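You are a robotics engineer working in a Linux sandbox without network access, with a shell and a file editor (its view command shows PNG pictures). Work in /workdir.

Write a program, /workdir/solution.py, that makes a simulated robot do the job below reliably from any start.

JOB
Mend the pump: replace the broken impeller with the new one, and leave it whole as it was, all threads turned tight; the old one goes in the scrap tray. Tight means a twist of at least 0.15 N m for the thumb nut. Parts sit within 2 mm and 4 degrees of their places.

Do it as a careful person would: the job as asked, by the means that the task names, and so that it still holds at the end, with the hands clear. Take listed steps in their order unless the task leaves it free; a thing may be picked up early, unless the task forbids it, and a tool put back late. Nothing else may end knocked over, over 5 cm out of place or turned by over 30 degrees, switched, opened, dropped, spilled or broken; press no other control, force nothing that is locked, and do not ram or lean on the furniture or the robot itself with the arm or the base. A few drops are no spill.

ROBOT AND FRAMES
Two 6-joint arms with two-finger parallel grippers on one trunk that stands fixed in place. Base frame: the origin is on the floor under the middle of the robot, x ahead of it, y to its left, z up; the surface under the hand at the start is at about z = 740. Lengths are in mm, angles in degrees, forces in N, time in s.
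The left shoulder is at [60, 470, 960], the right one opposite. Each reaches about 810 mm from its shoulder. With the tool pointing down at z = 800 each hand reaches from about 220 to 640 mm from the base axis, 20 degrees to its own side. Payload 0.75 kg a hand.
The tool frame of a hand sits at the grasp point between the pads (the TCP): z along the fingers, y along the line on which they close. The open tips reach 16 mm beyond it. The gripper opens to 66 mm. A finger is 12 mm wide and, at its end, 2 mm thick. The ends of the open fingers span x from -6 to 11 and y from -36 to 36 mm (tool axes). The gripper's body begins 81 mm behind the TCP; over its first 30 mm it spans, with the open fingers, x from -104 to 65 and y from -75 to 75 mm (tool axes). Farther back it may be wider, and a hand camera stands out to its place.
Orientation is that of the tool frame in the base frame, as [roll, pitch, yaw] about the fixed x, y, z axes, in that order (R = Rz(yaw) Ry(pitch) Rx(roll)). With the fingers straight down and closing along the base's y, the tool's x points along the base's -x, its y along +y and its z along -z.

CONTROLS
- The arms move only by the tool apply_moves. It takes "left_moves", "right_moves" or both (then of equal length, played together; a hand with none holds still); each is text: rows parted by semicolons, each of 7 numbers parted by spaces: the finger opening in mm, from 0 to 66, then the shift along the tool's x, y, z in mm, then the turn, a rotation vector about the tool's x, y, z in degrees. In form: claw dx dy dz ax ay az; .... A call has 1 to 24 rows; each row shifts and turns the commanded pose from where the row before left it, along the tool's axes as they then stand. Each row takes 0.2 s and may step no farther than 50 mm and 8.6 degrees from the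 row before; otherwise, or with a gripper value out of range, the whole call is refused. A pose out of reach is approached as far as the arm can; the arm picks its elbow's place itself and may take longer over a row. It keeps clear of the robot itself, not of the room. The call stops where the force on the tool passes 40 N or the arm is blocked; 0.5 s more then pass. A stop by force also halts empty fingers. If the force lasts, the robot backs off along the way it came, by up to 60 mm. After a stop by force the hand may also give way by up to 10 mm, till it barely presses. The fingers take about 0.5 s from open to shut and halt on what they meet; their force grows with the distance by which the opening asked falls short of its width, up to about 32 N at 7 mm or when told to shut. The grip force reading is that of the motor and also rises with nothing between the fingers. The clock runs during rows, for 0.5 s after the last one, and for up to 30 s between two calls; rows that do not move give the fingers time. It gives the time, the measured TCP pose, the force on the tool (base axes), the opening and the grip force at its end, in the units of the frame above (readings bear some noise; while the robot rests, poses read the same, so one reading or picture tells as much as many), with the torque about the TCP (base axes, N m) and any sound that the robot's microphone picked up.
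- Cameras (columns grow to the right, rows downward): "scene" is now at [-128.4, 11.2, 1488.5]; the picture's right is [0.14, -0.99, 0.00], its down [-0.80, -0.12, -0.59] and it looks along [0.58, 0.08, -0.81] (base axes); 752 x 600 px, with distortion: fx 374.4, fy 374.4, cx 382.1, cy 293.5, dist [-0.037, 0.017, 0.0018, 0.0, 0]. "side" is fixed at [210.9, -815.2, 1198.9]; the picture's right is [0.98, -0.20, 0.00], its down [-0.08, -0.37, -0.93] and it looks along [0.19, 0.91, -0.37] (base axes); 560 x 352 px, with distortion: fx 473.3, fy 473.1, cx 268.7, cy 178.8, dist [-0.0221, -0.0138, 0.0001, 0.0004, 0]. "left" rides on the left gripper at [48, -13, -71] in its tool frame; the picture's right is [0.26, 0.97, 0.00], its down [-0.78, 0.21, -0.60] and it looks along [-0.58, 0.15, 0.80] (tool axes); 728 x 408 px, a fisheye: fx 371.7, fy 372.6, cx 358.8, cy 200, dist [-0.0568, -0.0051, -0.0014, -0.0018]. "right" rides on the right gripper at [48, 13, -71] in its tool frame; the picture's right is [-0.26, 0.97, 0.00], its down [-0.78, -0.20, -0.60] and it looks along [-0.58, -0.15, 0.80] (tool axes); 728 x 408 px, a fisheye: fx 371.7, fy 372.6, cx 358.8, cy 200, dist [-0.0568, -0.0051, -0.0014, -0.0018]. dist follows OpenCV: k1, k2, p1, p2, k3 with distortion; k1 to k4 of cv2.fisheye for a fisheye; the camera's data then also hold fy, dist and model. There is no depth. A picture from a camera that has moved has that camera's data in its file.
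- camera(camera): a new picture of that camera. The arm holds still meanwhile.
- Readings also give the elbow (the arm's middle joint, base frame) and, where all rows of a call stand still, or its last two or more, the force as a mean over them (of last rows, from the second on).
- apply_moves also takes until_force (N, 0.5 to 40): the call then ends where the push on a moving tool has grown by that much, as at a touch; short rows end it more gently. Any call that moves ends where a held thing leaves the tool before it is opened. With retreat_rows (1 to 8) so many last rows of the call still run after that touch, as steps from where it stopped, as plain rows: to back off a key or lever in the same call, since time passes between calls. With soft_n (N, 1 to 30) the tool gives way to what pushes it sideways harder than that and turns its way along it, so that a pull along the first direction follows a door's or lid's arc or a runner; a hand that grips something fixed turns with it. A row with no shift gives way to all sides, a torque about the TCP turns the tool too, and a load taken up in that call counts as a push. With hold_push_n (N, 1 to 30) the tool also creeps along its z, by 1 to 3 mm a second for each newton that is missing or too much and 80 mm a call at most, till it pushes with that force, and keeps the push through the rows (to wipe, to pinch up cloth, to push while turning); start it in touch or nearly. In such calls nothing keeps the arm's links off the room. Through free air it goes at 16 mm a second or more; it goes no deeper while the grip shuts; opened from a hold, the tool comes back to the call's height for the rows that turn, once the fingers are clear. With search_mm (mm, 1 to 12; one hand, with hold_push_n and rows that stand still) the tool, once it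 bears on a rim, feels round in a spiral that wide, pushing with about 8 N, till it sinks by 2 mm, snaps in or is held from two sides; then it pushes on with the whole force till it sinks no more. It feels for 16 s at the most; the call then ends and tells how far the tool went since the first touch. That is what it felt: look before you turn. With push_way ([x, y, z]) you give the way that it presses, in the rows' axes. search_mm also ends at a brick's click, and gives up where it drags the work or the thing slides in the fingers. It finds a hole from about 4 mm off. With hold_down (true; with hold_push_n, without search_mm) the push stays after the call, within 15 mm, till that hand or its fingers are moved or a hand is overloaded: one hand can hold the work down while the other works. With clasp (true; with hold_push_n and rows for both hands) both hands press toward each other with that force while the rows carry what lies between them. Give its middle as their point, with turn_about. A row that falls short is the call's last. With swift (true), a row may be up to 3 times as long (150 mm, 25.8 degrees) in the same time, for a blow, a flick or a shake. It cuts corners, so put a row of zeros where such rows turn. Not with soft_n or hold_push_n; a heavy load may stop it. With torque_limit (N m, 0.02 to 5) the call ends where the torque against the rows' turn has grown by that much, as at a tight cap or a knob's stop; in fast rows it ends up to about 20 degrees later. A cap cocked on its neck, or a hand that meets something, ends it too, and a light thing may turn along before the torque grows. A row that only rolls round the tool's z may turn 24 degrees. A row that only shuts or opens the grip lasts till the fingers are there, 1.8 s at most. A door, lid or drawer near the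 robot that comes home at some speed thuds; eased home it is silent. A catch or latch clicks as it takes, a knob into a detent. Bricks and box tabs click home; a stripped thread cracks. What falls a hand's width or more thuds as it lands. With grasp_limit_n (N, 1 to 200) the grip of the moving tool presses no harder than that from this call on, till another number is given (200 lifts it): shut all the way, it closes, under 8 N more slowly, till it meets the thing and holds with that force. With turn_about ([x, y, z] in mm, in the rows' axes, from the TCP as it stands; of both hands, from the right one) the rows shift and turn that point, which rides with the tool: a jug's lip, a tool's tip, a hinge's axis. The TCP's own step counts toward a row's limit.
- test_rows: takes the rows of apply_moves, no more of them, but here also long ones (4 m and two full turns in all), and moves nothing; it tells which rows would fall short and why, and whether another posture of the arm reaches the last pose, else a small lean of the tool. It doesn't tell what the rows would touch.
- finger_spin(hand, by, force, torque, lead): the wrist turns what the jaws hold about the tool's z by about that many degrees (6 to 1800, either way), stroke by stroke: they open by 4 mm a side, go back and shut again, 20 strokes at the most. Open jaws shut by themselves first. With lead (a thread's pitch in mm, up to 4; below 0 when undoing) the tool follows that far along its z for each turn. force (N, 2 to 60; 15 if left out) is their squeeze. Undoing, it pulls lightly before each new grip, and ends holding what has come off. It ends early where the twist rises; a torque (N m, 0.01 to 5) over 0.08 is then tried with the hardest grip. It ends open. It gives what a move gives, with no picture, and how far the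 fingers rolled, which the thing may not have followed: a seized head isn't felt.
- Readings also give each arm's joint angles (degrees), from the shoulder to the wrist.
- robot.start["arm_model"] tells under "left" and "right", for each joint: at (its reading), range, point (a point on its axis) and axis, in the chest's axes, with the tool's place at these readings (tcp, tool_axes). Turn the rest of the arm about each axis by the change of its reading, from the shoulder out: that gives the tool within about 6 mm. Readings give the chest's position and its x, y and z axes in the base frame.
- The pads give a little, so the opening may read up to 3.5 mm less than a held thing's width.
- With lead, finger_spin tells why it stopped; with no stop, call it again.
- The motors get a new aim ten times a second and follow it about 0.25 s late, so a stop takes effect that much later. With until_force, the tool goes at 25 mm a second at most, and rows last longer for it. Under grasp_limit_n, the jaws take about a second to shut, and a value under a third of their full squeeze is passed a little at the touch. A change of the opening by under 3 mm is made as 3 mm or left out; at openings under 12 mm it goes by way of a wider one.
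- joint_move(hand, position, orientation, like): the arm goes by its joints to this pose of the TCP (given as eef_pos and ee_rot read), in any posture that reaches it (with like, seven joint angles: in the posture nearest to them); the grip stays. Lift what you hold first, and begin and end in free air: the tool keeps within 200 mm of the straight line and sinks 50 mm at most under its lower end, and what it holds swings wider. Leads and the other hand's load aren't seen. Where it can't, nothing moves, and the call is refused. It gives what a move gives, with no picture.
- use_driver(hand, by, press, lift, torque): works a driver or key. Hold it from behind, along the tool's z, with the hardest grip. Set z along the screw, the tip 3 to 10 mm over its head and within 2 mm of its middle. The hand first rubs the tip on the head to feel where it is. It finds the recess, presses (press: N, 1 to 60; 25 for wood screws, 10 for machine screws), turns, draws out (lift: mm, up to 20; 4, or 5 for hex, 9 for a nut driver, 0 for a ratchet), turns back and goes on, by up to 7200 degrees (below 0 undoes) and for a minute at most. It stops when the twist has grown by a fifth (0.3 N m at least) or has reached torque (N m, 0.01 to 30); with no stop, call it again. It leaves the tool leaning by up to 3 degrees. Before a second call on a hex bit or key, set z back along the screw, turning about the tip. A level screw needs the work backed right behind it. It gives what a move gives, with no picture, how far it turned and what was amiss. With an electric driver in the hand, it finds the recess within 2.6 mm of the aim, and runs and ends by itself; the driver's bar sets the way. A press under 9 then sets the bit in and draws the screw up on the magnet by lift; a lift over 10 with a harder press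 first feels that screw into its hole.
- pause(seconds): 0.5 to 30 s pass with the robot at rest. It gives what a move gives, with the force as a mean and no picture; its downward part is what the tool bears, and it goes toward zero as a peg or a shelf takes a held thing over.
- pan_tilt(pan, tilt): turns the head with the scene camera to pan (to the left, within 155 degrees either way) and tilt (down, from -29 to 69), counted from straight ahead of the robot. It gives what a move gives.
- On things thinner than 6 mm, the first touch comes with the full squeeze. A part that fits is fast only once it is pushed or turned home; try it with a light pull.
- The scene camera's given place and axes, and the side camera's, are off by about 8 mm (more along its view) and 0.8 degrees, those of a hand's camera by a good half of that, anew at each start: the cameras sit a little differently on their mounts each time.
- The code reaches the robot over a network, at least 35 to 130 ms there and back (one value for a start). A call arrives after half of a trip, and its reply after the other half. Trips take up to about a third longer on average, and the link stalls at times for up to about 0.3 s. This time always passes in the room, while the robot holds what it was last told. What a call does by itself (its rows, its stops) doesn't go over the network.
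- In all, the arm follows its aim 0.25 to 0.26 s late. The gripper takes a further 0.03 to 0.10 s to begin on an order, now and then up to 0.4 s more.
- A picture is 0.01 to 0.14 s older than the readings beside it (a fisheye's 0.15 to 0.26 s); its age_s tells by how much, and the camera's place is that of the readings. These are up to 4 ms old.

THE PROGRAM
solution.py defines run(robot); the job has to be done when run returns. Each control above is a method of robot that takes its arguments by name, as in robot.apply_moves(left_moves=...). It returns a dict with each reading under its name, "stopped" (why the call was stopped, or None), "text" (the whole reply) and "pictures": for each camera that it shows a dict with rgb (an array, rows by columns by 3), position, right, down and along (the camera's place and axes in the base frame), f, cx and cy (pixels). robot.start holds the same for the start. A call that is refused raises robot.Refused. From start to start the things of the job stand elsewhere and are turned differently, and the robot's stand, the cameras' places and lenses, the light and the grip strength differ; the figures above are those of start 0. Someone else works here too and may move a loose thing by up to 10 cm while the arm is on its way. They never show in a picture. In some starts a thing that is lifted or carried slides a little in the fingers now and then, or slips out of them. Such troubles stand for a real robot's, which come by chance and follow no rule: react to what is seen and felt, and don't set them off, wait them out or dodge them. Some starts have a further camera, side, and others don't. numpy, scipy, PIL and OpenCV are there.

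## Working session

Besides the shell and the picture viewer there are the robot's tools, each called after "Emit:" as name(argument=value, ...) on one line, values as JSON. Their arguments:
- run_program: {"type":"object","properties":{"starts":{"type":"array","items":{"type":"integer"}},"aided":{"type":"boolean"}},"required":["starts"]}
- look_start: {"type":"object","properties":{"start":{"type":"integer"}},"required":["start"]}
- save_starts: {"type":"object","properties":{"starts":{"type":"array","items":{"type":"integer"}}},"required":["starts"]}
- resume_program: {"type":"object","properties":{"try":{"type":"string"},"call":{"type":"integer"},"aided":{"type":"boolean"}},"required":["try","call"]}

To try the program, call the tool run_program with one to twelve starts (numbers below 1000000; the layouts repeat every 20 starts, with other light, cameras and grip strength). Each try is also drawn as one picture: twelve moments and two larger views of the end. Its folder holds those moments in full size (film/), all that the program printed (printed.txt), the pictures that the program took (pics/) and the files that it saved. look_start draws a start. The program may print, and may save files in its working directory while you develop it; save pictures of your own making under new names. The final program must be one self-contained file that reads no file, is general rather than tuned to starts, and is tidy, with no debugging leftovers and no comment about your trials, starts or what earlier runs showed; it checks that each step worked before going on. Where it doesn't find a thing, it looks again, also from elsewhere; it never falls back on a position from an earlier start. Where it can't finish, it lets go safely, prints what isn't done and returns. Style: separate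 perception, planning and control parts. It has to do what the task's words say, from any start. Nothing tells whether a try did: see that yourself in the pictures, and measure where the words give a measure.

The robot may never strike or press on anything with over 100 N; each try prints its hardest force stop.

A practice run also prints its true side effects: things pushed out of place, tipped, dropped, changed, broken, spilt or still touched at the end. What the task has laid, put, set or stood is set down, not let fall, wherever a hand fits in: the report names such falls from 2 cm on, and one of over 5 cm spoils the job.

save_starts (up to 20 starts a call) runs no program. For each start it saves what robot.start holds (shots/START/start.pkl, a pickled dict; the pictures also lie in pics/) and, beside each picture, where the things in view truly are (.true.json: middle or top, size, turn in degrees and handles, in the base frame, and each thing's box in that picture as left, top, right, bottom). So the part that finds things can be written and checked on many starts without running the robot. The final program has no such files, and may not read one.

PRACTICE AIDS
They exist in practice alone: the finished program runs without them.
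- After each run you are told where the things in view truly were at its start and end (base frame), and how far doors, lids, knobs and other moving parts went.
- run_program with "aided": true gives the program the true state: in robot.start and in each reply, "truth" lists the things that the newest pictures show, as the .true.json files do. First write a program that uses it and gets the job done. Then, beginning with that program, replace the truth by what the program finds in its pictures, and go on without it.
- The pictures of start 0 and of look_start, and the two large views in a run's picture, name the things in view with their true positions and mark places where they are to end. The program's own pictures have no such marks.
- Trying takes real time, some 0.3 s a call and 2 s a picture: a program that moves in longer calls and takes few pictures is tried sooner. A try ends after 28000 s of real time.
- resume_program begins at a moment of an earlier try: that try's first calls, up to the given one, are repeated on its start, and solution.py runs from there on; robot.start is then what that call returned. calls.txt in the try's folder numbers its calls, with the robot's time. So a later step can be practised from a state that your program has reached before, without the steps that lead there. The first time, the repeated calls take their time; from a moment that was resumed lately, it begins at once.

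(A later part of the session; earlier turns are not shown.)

View /workdir/view/a.png

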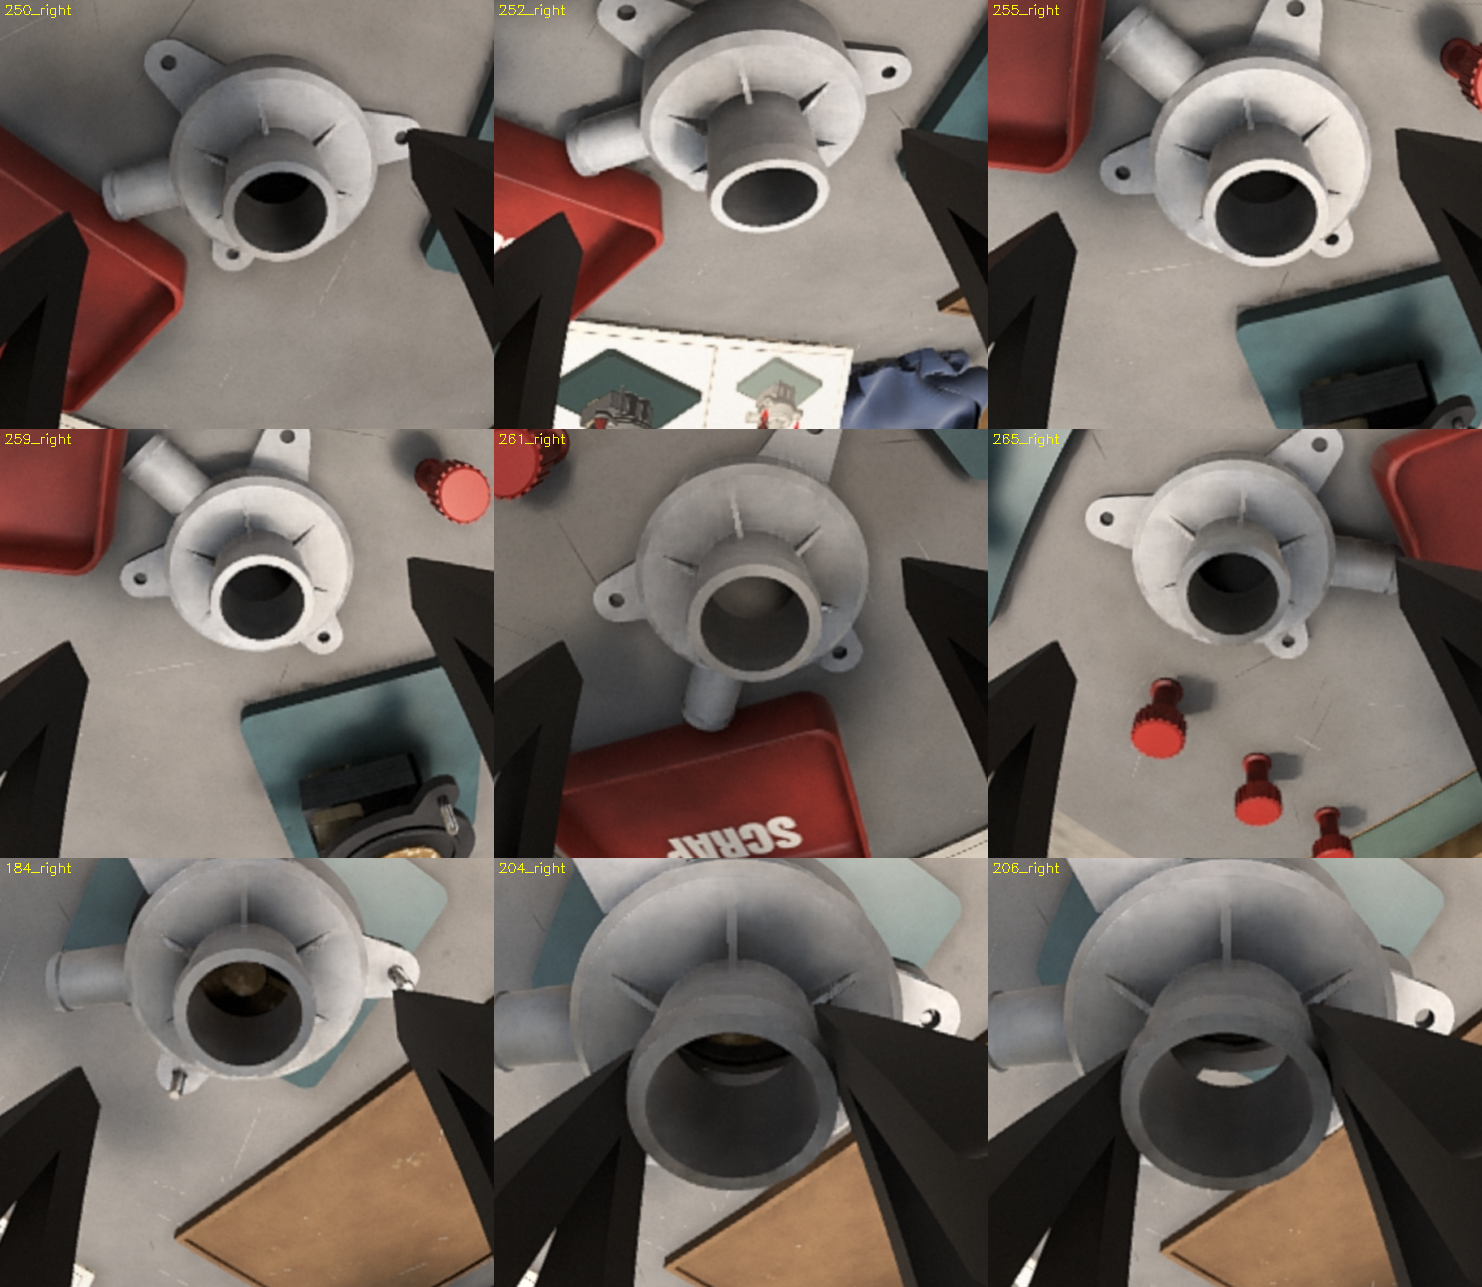

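```bash
cd /workdir && ls && wc -l src/*.py dev/*.py
```

```text
__pycache__
ckpt
dev
pics
runs
shots
solution.py
src
start0
view
  106 src/10_geometry.py
  154 src/20_shapes.py
  205 src/30_vision.py
  164 src/50_arm.py
   32 dev/armfit.py
   27 dev/base0.py
    4 dev/build.py
   20 dev/dbg.py
   38 dev/e1.py
   22 dev/e2.py
   28 dev/e3.py
   14 dev/e4.py
   29 dev/e5.py
   33 dev/e6.py
   28 dev/e7.py
   49 dev/e8.py
   17 dev/fingerfit.py
   49 dev/fingerfit2.py
   17 dev/kin.py
   19 dev/lib.py
   16 dev/load.py
   25 dev/logwrap.py
   18 dev/map.py
   12 dev/mont.py
   50 dev/pumpfit.py
   28 dev/pumpfit2.py
   37 dev/stage.py
   13 dev/t1.py
    9 dev/t2.py
  106 dev/vis0.py
 1369 total
```

```bash
cd /workdir && cat src/00*.py src/10_geometry.py src/20_shapes.py
```

```text
"""Mend the pump: take off the thumb nuts and the cover, swap the impeller, and put it all together again.

Lengths are in mm and angles in degrees. Poses are 4 x 4 matrices.
"""
import cv2
import numpy as np
from numpy.linalg import inv, norm
from scipy.spatial.transform import Rotation

# ======================================================================================================
# Geometry
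# ======================================================================================================

UP = np.array([0.0, 0.0, 1.0])
UPPER_ARM, FOREARM, HAND = 305.9, 300.0, 199.75


def pose(axes=None, origin=(0, 0, 0)):
    result = np.eye(4)
    if axes is not None:
        result[:3, :3] = axes
    result[:3, 3] = origin
    return result


def shift(x, y, z):
    return pose(None, (x, y, z))


def turn(vector):
    return Rotation.from_rotvec(vector, degrees=True).as_matrix()


def turn_of(axes):
    return Rotation.from_matrix(axes).as_rotvec(degrees=True)


def about_z(angle):
    c, s = np.cos(np.radians(angle)), np.sin(np.radians(angle))
    return np.array([[c, -s, 0], [s, c, 0], [0, 0, 1.0]])


def about_y(angle):
    c, s = np.cos(np.radians(angle)), np.sin(np.radians(angle))
    return np.array([[c, 0, s], [0, 1.0, 0], [-s, 0, c]])


def step(six):
    """The pose that shifts by the first three numbers and turns by the last three."""
    return pose(turn(six[3:]), six[:3])


def step_of(frame):
    return np.r_[frame[:3, 3], turn_of(frame[:3, :3])]


def carry(frame, points):
    return np.asarray(points, float) @ frame[:3, :3].T + frame[:3, 3]


def wrap(angle):
    return (angle + 180.0) % 360.0 - 180.0


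def bearing(vector):
    return np.degrees(np.arctan2(vector[1], vector[0]))


def polar(radius, angle, z=0.0):
    return np.array([radius * np.cos(np.radians(angle)), radius * np.sin(np.radians(angle)), z])


def upright(x, y, z, yaw=0.0):
    return pose(about_z(yaw), (x, y, z))


def tilt_of(frame):
    return np.degrees(np.arccos(np.clip(frame[2, 2], -1, 1)))


def tool_axes(heading, lean=0.0):
    """Fingers down, the camera looking along the heading, and the tips swung that way by the lean."""
    return about_z(heading) @ about_y(-lean) @ np.diag([-1.0, 1.0, -1.0])


def forward(joints, shoulder):
    axes = about_z(joints[0]) @ about_y(joints[1])
    point = shoulder + axes[:, 2] * UPPER_ARM
    axes = axes @ about_y(joints[2])
    point = point + axes[:, 2] * FOREARM
    axes = axes @ about_z(joints[3]) @ about_y(joints[4]) @ about_z(joints[5])
    return pose(axes, point + axes[:, 2] * HAND)


def backward(tool, shoulder):
    """The joint angles, with the elbow up, that bring the tool to this pose."""
    wrist = tool[:3, 3] - tool[:3, 2] * HAND - shoulder
    elbow = np.arccos(np.clip((wrist @ wrist - UPPER_ARM ** 2 - FOREARM ** 2) / (2 * UPPER_ARM * FOREARM), -1, 1))
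    lift = np.arctan2(norm(wrist[:2]), wrist[2]) - np.arctan2(FOREARM * np.sin(elbow),
                                                              UPPER_ARM + FOREARM * np.cos(elbow))
    swing = np.arctan2(wrist[1], wrist[0])
    rest = (about_z(np.degrees(swing)) @ about_y(np.degrees(lift + elbow))).T @ tool[:3, :3]
    return np.degrees([swing, lift, elbow, np.arctan2(rest[1, 2], rest[0, 2]),
                       np.arccos(np.clip(rest[2, 2], -1, 1)), np.arctan2(rest[2, 1], -rest[2, 0])])


# ======================================================================================================
# Perception: the shapes of the parts
# ======================================================================================================

TABLE = 740.0
STUDS = [polar(52.0, angle) for angle in (90.0, 205.0, 335.0)]
FLANGE = 68.0
NUT_SEAT = 73.0
NUT_HEIGHT = 36.0


class Shape:
    """The edges of a rigid thing in its own frame, and the upright cylinders that hide them."""

    def __init__(self):
        self.points = np.zeros((0, 3))
        self.tangents = np.zeros((0, 3))
        self.facing = np.zeros((0, 3))
        self.barrels = []
        self.solids = []

    def _add(self, points, tangents, facing=None):
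        self.points = np.vstack([self.points, points])
        self.tangents = np.vstack([self.tangents, tangents])
        self.facing = np.vstack([self.facing, np.zeros_like(points) if facing is None else facing])
        return self

    def ring(self, radius, z, centre=(0, 0), span=(0.0, 360.0), pitch=2.0, near_side=False):
        count = max(3, int(np.radians(span[1] - span[0]) * radius / pitch))
        angles = np.radians(span[0] + (np.arange(count) + 0.5) / count * (span[1] - span[0]))
        out = np.c_[np.cos(angles), np.sin(angles), np.zeros(count)]
        return self._add(out * radius + (centre[0], centre[1], z), np.cross(UP, out), out if near_side else None)

    def line(self, start, end, pitch=2.0, near_side=False):
        start, end = np.array(start, float), np.array(end, float)
        count = max(2, int(norm(end - start) / pitch))
        along = np.tile((end - start) / norm(end - start), (count, 1))
        points = start + ((np.arange(count) + 0.5) / count)[:, None] * (end - start)
        return self._add(points, along, np.cross(along, UP) if near_side else None)

    def oblong(self, half_x, half_y, corner, z, pitch=5.0, near_side=False):
        for quarter in range(4):
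            a, b = (half_x, half_y) if quarter % 2 == 0 else (half_y, half_x)
            axes = about_z(90 * quarter)
            self.line(axes @ (a, corner - b, z), axes @ (a, b - corner, z), pitch, near_side)
            if corner > 0:
                self.ring(corner, z, axes @ (a - corner, b - corner, 0), (90 * quarter, 90 * quarter + 90),
                          pitch, near_side)
        return self

    def barrel(self, radius, low, high, centre=(0, 0), pitch=2.0):
        """An upright cylinder whose two outlines count as edges."""
        self.barrels.append((centre[0], centre[1], radius, low, high, pitch))
        return self

    def solid(self, radius, low, high, centre=(0, 0)):
        self.solids.append((centre[0], centre[1], radius, low, high))
        return self

    def plus(self, other, frame, edges=True):
        """This shape together with another that stands upright at the frame; without edges it only hides."""
        both = Shape()._add(self.points, self.tangents, self.facing)
        both.barrels, both.solids = list(self.barrels), list(self.solids)
        x, y, z = frame[:3, 3]
        for a, b, radius, low, high in other.solids:
            both.solid(radius, low + z, high + z, carry(frame, (a, b, 0)))
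        if edges:
            axes = frame[:3, :3].T
            both._add(carry(frame, other.points), other.tangents @ axes, other.facing @ axes)
            for a, b, radius, low, high, pitch in other.barrels:
                both.barrel(radius, low + z, high + z, carry(frame, (a, b, 0)), pitch)
        return both

    def hides(self, points, eye):
        hidden = np.zeros(len(points), bool)
        way = eye - points
        rise = np.where(np.abs(way[:, 2]) < 1e-6, 1e-6, way[:, 2])
        flat = (way[:, :2] ** 2).sum(1) + 1e-9
        for x, y, radius, low, high in self.solids:
            a, b = (low + 0.3 - points[:, 2]) / rise, (high - 0.3 - points[:, 2]) / rise
            enter, leave = np.clip(np.minimum(a, b), 0, 1), np.clip(np.maximum(a, b), 0, 1)
            offset = points[:, :2] - (x, y)
            nearest = np.clip(-(offset * way[:, :2]).sum(1) / flat, enter, leave)
            hidden |= (leave > enter) & (norm(offset + nearest[:, None] * way[:, :2], axis=1) < radius - 0.3)
        return hidden

    def edges(self, eye):
        """The edge points that can be seen from the eye, with their tangents."""
        way = eye - self.points
        shown = ~self.facing.any(axis=1) | ((way * self.facing).sum(1) > 0.12 * norm(way, axis=1))
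        points, tangents = [self.points[shown]], [self.tangents[shown]]
        for x, y, radius, low, high, pitch in self.barrels:
            towards = eye[:2] - (x, y)
            if norm(towards) < 1.5 * radius:
                continue
            spread = np.degrees(np.arccos(radius / norm(towards)))
            count = max(2, int((high - low) / pitch))
            heights = low + (np.arange(count) + 0.5) / count * (high - low)
            for side in (-1, 1):
                points.append(polar(radius, bearing(towards) + side * spread) + (x, y, 0) + np.outer(heights, UP))
                tangents.append(np.tile(side * UP, (count, 1)))
        points, tangents = np.vstack(points), np.vstack(tangents)
        shown = ~self.hides(points, eye)
        return points[shown], tangents[shown]


def nut_shape():
    nut = Shape().ring(11.7, NUT_HEIGHT).barrel(11.9, 25, 35).barrel(5.85, 4, 22).ring(8.1, 1.4, pitch=1.5)
    return nut.solid(11.7, 24, NUT_HEIGHT).solid(5.85, 0, 24.6).solid(8.1, 0, 1.4)


def cover_shape():
    cover = Shape().ring(17.2, 55).ring(13.9, 55).barrel(17.2, 38, 53)
    cover.ring(34.1, 27.3, pitch=4).ring(37.2, 24.4, pitch=3)
    cover.solid(17.2, 20, 55).solid(34.1, 0, 27.3).solid(37.2, 0, 24.4)
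    for radius in (42, 52, 62):
        cover.solid(11, 4, 26, polar(radius, 35))
    for stud in STUDS:
        cover.solid(9, 0, 5, stud)
    return cover


def motor_shape():
    motor = Shape().oblong(74.4, 64.4, 8.3, 14.5).oblong(75.2, 65.1, 8.3, 7.5, near_side=True)
    motor.solid(40, 55, FLANGE).solid(38, 14, 60)
    for stud in STUDS:
        motor.solid(9, FLANGE - 6, FLANGE, stud)
    return motor


def finger_shape(gap):
    """The outlines of both fingers as the hand's camera sees them."""
    fingers = Shape()
    for side in (-1, 1):
        def at(x, y, z):
            return x, side * (y + gap / 2), z
        fingers.line(at(8.9, 3.1, 14.4), at(17.4, 21.0, -27.4), pitch=1.8)
        fingers.line(at(4.7, 0.0, 16.2), at(-0.6, 0.0, 16.2), pitch=0.7)
        fingers.line(at(-1.8, 0.1, 14.6), at(-18.3, 4.7, -31.3), pitch=1.7)
    return fingers


def finger_hulls(gap):
    """Convex pieces that together cover the fingers."""
    wedge = [(8.5, 0, 16.2), (8.5, 2.3, 16.2), (-1.2, 0, 16.2), (-1.2, 2.3, 16.2),
             (19.6, 4, -38), (19.6, 25.7, -38), (-26, 6.8, -52), (-20, 25, -38)]
    heel = [(x, y, z) for x, z in ((19, -36), (25, -43), (28, -52), (27, -62), (0, -66), (-26, -52))
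            for y in (4, 30)]
    return [np.array(piece) * (1, side, 1) + (0, side * gap / 2, 0) for piece in (wedge, heel) for side in (-1, 1)]


NUT, COVER, MOTOR = nut_shape(), cover_shape(), motor_shape()

cat: 'src/00*.py': No such file or directory
```

```bash
cd /workdir && cat src/30_vision.py
```

```text
# ======================================================================================================
# Perception: pictures, and fitting shapes to their edges
# ======================================================================================================


class View:
    """One picture with its lens and the camera's pose."""

    def __init__(self, picture):
        self.rgb = picture["rgb"]
        self.size = np.array(self.rgb.shape[1::-1])
        self.image = cv2.GaussianBlur(self.rgb.astype(np.float32), (0, 0), 0.7)
        axes = np.column_stack([picture["right"], picture["down"], picture["along"]])
        self.camera = pose(Rotation.from_matrix(axes).as_matrix(), picture["position"])
        self.focal = np.array([picture["f"], picture.get("fy", picture["f"])], float)
        self.centre = np.array([picture["cx"], picture["cy"]], float)
        self.fisheye = picture.get("model") == "fisheye"
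        self.dist = np.array(picture.get("dist", np.zeros(5)), float)
        self.blind = np.zeros(self.rgb.shape[:2], np.uint8)
        if self.fisheye:
            rows, columns = np.indices(self.blind.shape)
            self.blind[np.hypot(columns - self.centre[0], rows - self.centre[1]) > 0.94 * self.focal[0]] = 1

    def project(self, points):
        """Pixels of points that are given in the camera's frame."""
        k = self.dist
        if self.fisheye:
            radius = np.hypot(points[..., 0], points[..., 1]) + 1e-9
            angle = np.minimum(np.arctan2(radius, points[..., 2]), 1.5)
            a = angle * angle
            bent = angle * (1 + a * (k[0] + a * (k[1] + a * (k[2] + a * k[3]))))
            return points[..., :2] * (bent / radius)[..., None] * self.focal + self.centre
        depth = np.maximum(points[..., 2], 1e-3)
        x, y = points[..., 0] / depth, points[..., 1] / depth
        a = x * x + y * y
        gain = 1 + a * (k[0] + a * (k[1] + a * k[4]))
        bent = np.stack([x * gain + 2 * k[2] * x * y + k[3] * (a + 2 * x * x),
                         y * gain + k[2] * (a + 2 * y * y) + 2 * k[3] * x * y], -1)
        return bent * self.focal + self.centre

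    def pixels(self, points):
        return self.project(carry(inv(self.camera), points))

    def on_level(self, pixels, z):
        """Where the rays of these pixels meet the level z."""
        lens = np.array([[self.focal[0], 0, self.centre[0]], [0, self.focal[1], self.centre[1]], [0, 0, 1]])
        straighten = cv2.fisheye.undistortPoints if self.fisheye else cv2.undistortPoints
        flat = straighten(np.array(pixels, float).reshape(-1, 1, 2), lens, self.dist).reshape(-1, 2)
        rays = np.c_[flat, np.ones(len(flat))] @ self.camera[:3, :3].T
        return self.camera[:3, 3] + rays * ((z - self.camera[2, 3]) / rays[:, 2:])

    def sample(self, field, pixels):
        cells = np.clip(np.rint(pixels), 0, self.size - 1).astype(int)
        return field[cells[..., 1], cells[..., 0]]

    def shows(self, pixels):
        inside = ((pixels > 3) & (pixels < self.size - 4)).all(axis=-1)
        return inside & (self.sample(self.blind, pixels) == 0)

    def cover_up(self, hulls, margin=3):
        """Leaves out the part of the picture behind these convex bodies, given in the camera's frame."""
        covered = np.zeros_like(self.blind)
        for corners in hulls:
            shares = np.linspace(0, 1, 7)[:, None, None, None]
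            points = (corners[:, None] * shares + corners[None] * (1 - shares)).reshape(-1, 3)
            cv2.fillConvexPoly(covered, cv2.convexHull(np.rint(self.project(points)).astype(np.int32)), 1)
        self.blind |= cv2.dilate(covered, np.ones((2 * margin + 1, 2 * margin + 1)))

    def outline(self, shape, frame):
        """The shape's edge points in sight, their pixels and their normals in the picture."""
        local = inv(self.camera) @ frame
        points, tangents = shape.edges(inv(local)[:3, 3])
        pixels = self.project(carry(local, points))
        along = self.project(carry(local, points + 0.1 * tangents)) - pixels
        along /= norm(along, axis=1)[:, None] + 1e-12
        return points, pixels, np.c_[along[:, 1], -along[:, 0]]

    def nearest_edges(self, pixels, normals, reach):
        """How far along each normal the likeliest edge lies, and whether there is one."""
        offsets = np.arange(-reach - 1, reach + 1.01, 0.5)
        across = pixels[:, None] + offsets[None, :, None] * normals[:, None]
        along = np.c_[-normals[:, 1], normals[:, 0]][:, None]
        profile = 0.0
        for slide in (-1.5, 0.0, 1.5):
            at = (across + slide * along).astype(np.float32)
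            profile += cv2.remap(self.image, at[..., 0], at[..., 1], cv2.INTER_LINEAR,
                                 borderMode=cv2.BORDER_REPLICATE) / 3
        slope = norm(profile[:, 2:] - profile[:, :-2], axis=2)
        offsets = offsets[1:-1]
        peak = np.zeros(slope.shape, bool)
        peak[:, 1:-1] = (slope[:, 1:-1] >= slope[:, :-2]) & (slope[:, 1:-1] > slope[:, 2:])
        merit = np.sqrt(slope) * peak * np.exp(-0.5 * (offsets / (0.7 * reach)) ** 2)
        best, each = np.clip(merit.argmax(1), 1, len(offsets) - 2), np.arange(len(pixels))
        before, top, after = slope[each, best - 1], slope[each, best], slope[each, best + 1]
        distance = offsets[best] + 0.25 * np.clip((before - after) / (before - 2 * top + after - 1e-6), -1, 1)
        return distance, (merit.max(1) > 0) & (top > 4.0)

    def edge_maps(self):
        """Edge strength for each of eight directions."""
        dx, dy = cv2.Sobel(self.image, -1, 1, 0) / 8, cv2.Sobel(self.image, -1, 0, 1) / 8
        channel = (dx ** 2 + dy ** 2).argmax(2)[..., None]
        dx, dy = np.take_along_axis(dx, channel, 2)[..., 0], np.take_along_axis(dy, channel, 2)[..., 0]
        strength = np.hypot(dx, dy)
        strength = strength / (strength + 5) * (self.blind == 0)
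        direction = np.arctan2(dy, dx)
        return [(strength * np.cos(direction - k * np.pi / 8) ** 12).astype(np.float32) for k in range(8)]


class Fit:
    """Where a shape was found, which share of its edge points agree, and how many of them were in sight."""

    def __init__(self, frame, share=0.0, count=0, spread=None):
        self.frame, self.share, self.count = frame, share, count
        self.spread = np.eye(6) * 1e6 if spread is None else spread

    def good(self, share=0.5, count=40):
        return self.share >= share and self.count >= count


def refine(view, shape, frame, doubt, expected=None, reaches=(6, 4, 3, 2, 2)):
    """Draws the shape onto the edges near it. Doubt is the covariance of a step from the expected pose."""
    expected = frame if expected is None else expected
    stiffness = inv(doubt)
    fit = Fit(frame)
    for reach in reaches:
        points, pixels, normals = view.outline(shape, frame)
        seen = view.shows(pixels)
        if seen.sum() < 12:
            return Fit(frame)
        points, pixels, normals = points[seen], pixels[seen], normals[seen]
        distance, found = view.nearest_edges(pixels, normals, reach)
        local = inv(view.camera) @ frame
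        slopes = np.stack([((view.project(carry(local @ step(0.01 * axis), points)) - pixels) * normals).sum(1)
                           for axis in np.eye(6)], 1) / 0.01
        strayed = step_of(inv(expected) @ frame)
        change = np.zeros(6)
        for _ in range(5):
            weights = 0.5 * found / (1 + ((distance - slopes @ change) / (reach / 3)) ** 2) ** 2
            system = (slopes.T * weights) @ slopes + stiffness
            change = np.linalg.solve(system, (slopes.T * weights) @ distance - stiffness @ strayed)
        frame = frame @ step(change)
        fit = Fit(frame, np.mean(found & (np.abs(distance - slopes @ change) < 0.9)), len(points), inv(system))
    return fit


def search(view, shape, frame, doubt, samples=1000):
    """The pose, within the doubt, at which the shape lies best on the picture's edges."""
    points, pixels, normals = view.outline(shape, frame)
    if len(points) < 12:
        return frame
    stride = max(1, len(points) // 250)
    points, pixels, normals = points[::stride], pixels[::stride], normals[::stride]
    bins = np.rint(np.arctan2(normals[:, 1], normals[:, 0]) / np.pi * 8).astype(int) % 8
    local, maps, random = inv(view.camera) @ frame, view.edge_maps(), np.random.default_rng(0)
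    middle, spread = np.zeros(6), doubt
    for blur in (11, 9, 7, 5, 3, 3):
        fields = np.stack([cv2.GaussianBlur(cv2.dilate(m, np.ones((blur, blur))), (0, 0), blur / 2) for m in maps])
        neutral = 1.3 * fields.mean()
        fields[:, view.blind > 0] = fields[:, [0, -1], :] = fields[:, :, [0, -1]] = neutral
        steps = random.multivariate_normal(middle, spread, samples)
        steps[0] = middle
        moved = points @ turn(steps[:, 3:]).transpose(0, 2, 1) + steps[:, None, :3]
        cells = np.clip(np.rint(view.project(carry(local, moved))), 0, view.size - 1).astype(int)
        best = steps[np.argsort(-fields[bins, cells[..., 1], cells[..., 0]].mean(1))[:samples // 40]]
        middle, spread = best.mean(0), 1.5 * np.cov(best.T) + 1e-4 * doubt
    return frame @ step(best[0])


def doubt_of(sideways, height, tilt, yaw):
    return np.diag(np.square([sideways, sideways, height, tilt, tilt, yaw], dtype=float))


def camera_doubt(view, frame, shifts, turns):
    """What an unsure camera pose means for a thing at the frame, as the covariance of a step of the thing."""
    local = inv(view.camera) @ frame
    slopes = np.stack([step_of(inv(local) @ step(0.01 * axis) @ local) for axis in np.eye(6)], 1) / 0.01
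    return slopes @ doubt_of(shifts, shifts, turns, turns) @ slopes.T


def locate(view, shape, frame, doubt, enough=0.55):
    """Fits the shape where it is expected, and searches round about if that does not convince."""
    fit = refine(view, shape, frame, doubt)
    if fit.share < enough:
        other = refine(view, shape, search(view, shape, frame, doubt), doubt, frame)
        if other.share > fit.share:
            fit = other
    return fit


def find_fingers(view, tool, gap):
    """The tool's pose in the picture, from the outlines of the dark fingers."""
    shape = finger_shape(gap)
    points, pixels, normals = view.outline(shape, tool)
    local = inv(view.camera) @ tool
    middles = view.project(carry(local, np.outer(np.sign(points[:, 1]), (0, gap / 2 + 3, 0)) + (4, 0, 0)))
    outward = normals * np.sign(((pixels - middles) * normals).sum(1))[:, None]
    light = cv2.GaussianBlur(np.log(view.image.mean(2) + 10), (0, 0), 1.5)
    across, along = np.arange(-12, 12.1, 0.75), np.arange(-16, 16.1, 2.0)
    shifts = np.stack(np.meshgrid(across, across, along), -1).reshape(-1, 3)
    tried = view.project(carry(local, points)[None] + shifts[:, None])
    contrast = view.sample(light, tried + 2 * outward) - view.sample(light, tried - 2 * outward)
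    best = shifts[np.clip(contrast, -0.5, 0.7).mean(1).argmax()]
    return refine(view, shape, view.camera @ shift(*best) @ local, doubt_of(10, 10, 0.3, 0.3), tool)
```

```bash
cd /workdir && cat src/50_arm.py
```

```text
# ======================================================================================================
# Control: the arms
# ======================================================================================================


class Trouble(Exception):
    """A step did not work."""


class Arm:
    """One arm. Its poses are true ones: the joint offsets learnt from the pictures are allowed for."""

    FRICTION = np.array([0.25, 0.45, 0.5, 0.2, 0.15, 0.3])

    def __init__(self, robot, side):
        self.robot, self.side = robot, side
        self.sign = 1.0 if side == "left" else -1.0
        start = robot.start
        self.shoulder = np.array(start["chest position"]) + start["arm_model"][side]["point"][1]
        self.offsets = np.array([0.0, -1.0, 1.5, 0.0, -1.5, 0.0])
        self.take_readings(start)
        self.aim = self.read.copy()
        self.claw = 66.0
        self.lag = np.array([0.0, -0.5, 0.0, 0.0, 0.0, 0.0])
        self.given_mount = inv(self.read) @ View(start["pictures"][side]).camera
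        self.mount = self.given_mount

    def take_readings(self, reply):
        axes = Rotation.from_euler("xyz", reply[self.side + "_ee_rot"], degrees=True).as_matrix()
        self.read = pose(axes, reply[self.side + "_eef_pos"])
        self.gap = reply[self.side + "_finger_gap"]
        self.force = np.array(reply[self.side + "_force"])
        self.torque = np.array(reply[self.side + "_torque"])
        self.reply = reply
        return reply

    @property
    def joints(self):
        return backward(self.read, self.shoulder)

    @property
    def tool(self):
        return forward(self.joints + self.offsets, self.shoulder)

    def joints_for(self, tool):
        return backward(tool, self.shoulder) - self.offsets

    def send(self, aims, claw=None, rest=0, pace=40.0, twist=8.0, **options):
        """Leads the commanded pose through these aims."""
        self.claw = self.claw if claw is None else claw
        rows, at = [], self.aim
        for aim in aims:
            whole = step_of(inv(at) @ aim)
            count = int(max(1, np.ceil(norm(whole[:3]) / pace), np.ceil(norm(whole[3:]) / twist)))
            stations = [at @ step(whole * k / count) for k in range(count + 1)]
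            rows += [(self.claw, *step_of(inv(a) @ b)) for a, b in zip(stations, stations[1:])]
            at = aim
        return self.play(rows + [(self.claw, 0, 0, 0, 0, 0, 0)] * rest, **options)

    def play(self, rows, **options):
        for first in range(0, len(rows), 24):
            batch = np.round(rows[first:first + 24], 3)
            text = "; ".join(" ".join("%.3f" % value for value in row) for row in batch)
            self.take_readings(self.robot.apply_moves(**{self.side + "_moves": text}, **options))
            self.claw = batch[-1][0]
            if self.reply["stopped"]:
                self.aim = self.read.copy()
                break
            for row in batch:
                self.aim = self.aim @ step(row[1:])
        return self.reply

    def move(self, *tools, pace=40.0, twist=8.0, trim=0.0, learn=True, **options):
        """Goes through the poses, leading each joint by its friction, and learns what lag is left."""
        aims, at, joints = [], self.tool, self.joints
        for tool in tools:
            whole = step_of(inv(at) @ tool)
            count = int(max(1, np.ceil(norm(whole[:3]) / pace), np.ceil(norm(whole[3:]) / twist)))
            begin = joints
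            for k in range(1, count + 1):
                before, joints = joints, self.joints_for(at @ step(whole * k / count))
                way = np.clip((joints - before) / 0.08, -1, 1)
                aims.append(forward(joints + self.lag + trim + way * self.FRICTION, self.shoulder))
            at = tool
        self.send(aims, pace=49.0, twist=8.5, **options)
        if learn and not self.reply["stopped"]:
            self.lag += np.clip(0.4 * (joints - self.joints), -0.3, 0.3) * (np.abs(joints - begin) > 0.4)
        return self.reply

    def relax(self):
        """Takes the lead off the joints, so that they neither creep nor push."""
        self.send([forward(self.joints + self.lag, self.shoulder)])

    def settle(self, tool, within=0.6, height=2.0, tries=10):
        """Comes down onto the pose, again and again, till the tool rests near enough."""
        aside = polar(7.0, bearing(tool[:3, 3] - self.shoulder) + 90, 12.0)
        wanted, trim = self.joints_for(tool), np.zeros(6)
        for attempt in range(tries):
            self.move(shift(*aside) @ tool, pace=15, learn=attempt == 0)
            self.move(tool, pace=5, trim=trim, learn=False)
            error = self.tool[:3, 3] - tool[:3, 3]
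            slack = 1 + 0.08 * attempt
            if norm(error[:2]) < within * slack and abs(error[2]) < height * slack:
                break
            trim += np.clip(wanted - self.joints, -1.0, 1.0) / min(1 + 0.5 * attempt, 2.5)
        return np.r_[error, attempt]

    def grip(self, claw, **options):
        return self.send([], claw=claw, rest=3, **options)

    def look(self):
        view = View(self.robot.camera(camera=self.side)["pictures"][self.side])
        self.read = view.camera @ inv(self.given_mount)
        view.camera = self.tool @ self.mount
        view.cover_up([carry(inv(self.mount), hull) for hull in finger_hulls(self.gap)])
        return view

    def calibrate(self):
        """Learns how the camera sits on the hand."""
        self.take_readings(self.robot.pause(seconds=0.5))
        view = View(self.robot.camera(camera=self.side)["pictures"][self.side])
        self.given_mount = inv(self.read) @ view.camera
        fit = find_fingers(view, self.read, self.gap)
        if fit.good(0.7, 80):
            self.mount = inv(fit.frame) @ view.camera
        return fit.good(0.7, 80)


class Calibration:
    """A Kalman filter over the joint offsets of both arms and the pump's place, fed by sightings of the pump."""

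    def __init__(self, arms, pump):
        self.arms = arms
        self.place = np.r_[pump[:2, 3], bearing(pump[:, 0])]
        self.doubt = np.diag(np.square([1, 1, 1, 2.5, 2.5, 2.5] * 2 + [12, 12, 5]))

    @property
    def pump(self):
        return upright(self.place[0], self.place[1], TABLE, self.place[2])

    def learn(self, arm, view, fit):
        first = 6 * self.arms.index(arm)
        slots = np.r_[first:first + 6, 12:15]
        local, joints, middle = inv(view.camera) @ fit.frame, arm.joints, shift(0, 0, 100)

        def mismatch(state):
            seen = forward(joints + state[:6], arm.shoulder) @ arm.mount @ local
            return step_of(inv(upright(state[6], state[7], TABLE, state[8]) @ middle) @ seen @ middle)

        self.doubt += np.diag(np.square([0.03] * 12 + [0.3, 0.3, 0.1]))
        prior = np.r_[self.arms[0].offsets, self.arms[1].offsets, self.place]
        state = prior.copy()
        for _ in range(3):
            error = mismatch(state[slots])
            slopes = np.zeros((6, 15))
            slopes[:, slots] = np.stack([mismatch(state[slots] + 0.01 * axis) - error for axis in np.eye(9)], 1) / 0.01
            gain = self.doubt @ slopes.T @ inv(slopes @ self.doubt @ slopes.T + doubt_of(1.0, 1.0, 0.35, 0.3))
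            state = prior - gain @ (error + slopes @ (prior - state))
        self.doubt -= gain @ slopes @ self.doubt
        self.arms[0].offsets, self.arms[1].offsets, self.place = state[:6], state[6:12], state[12:]
        view.camera = arm.tool @ arm.mount
        fit.frame = view.camera @ local
```

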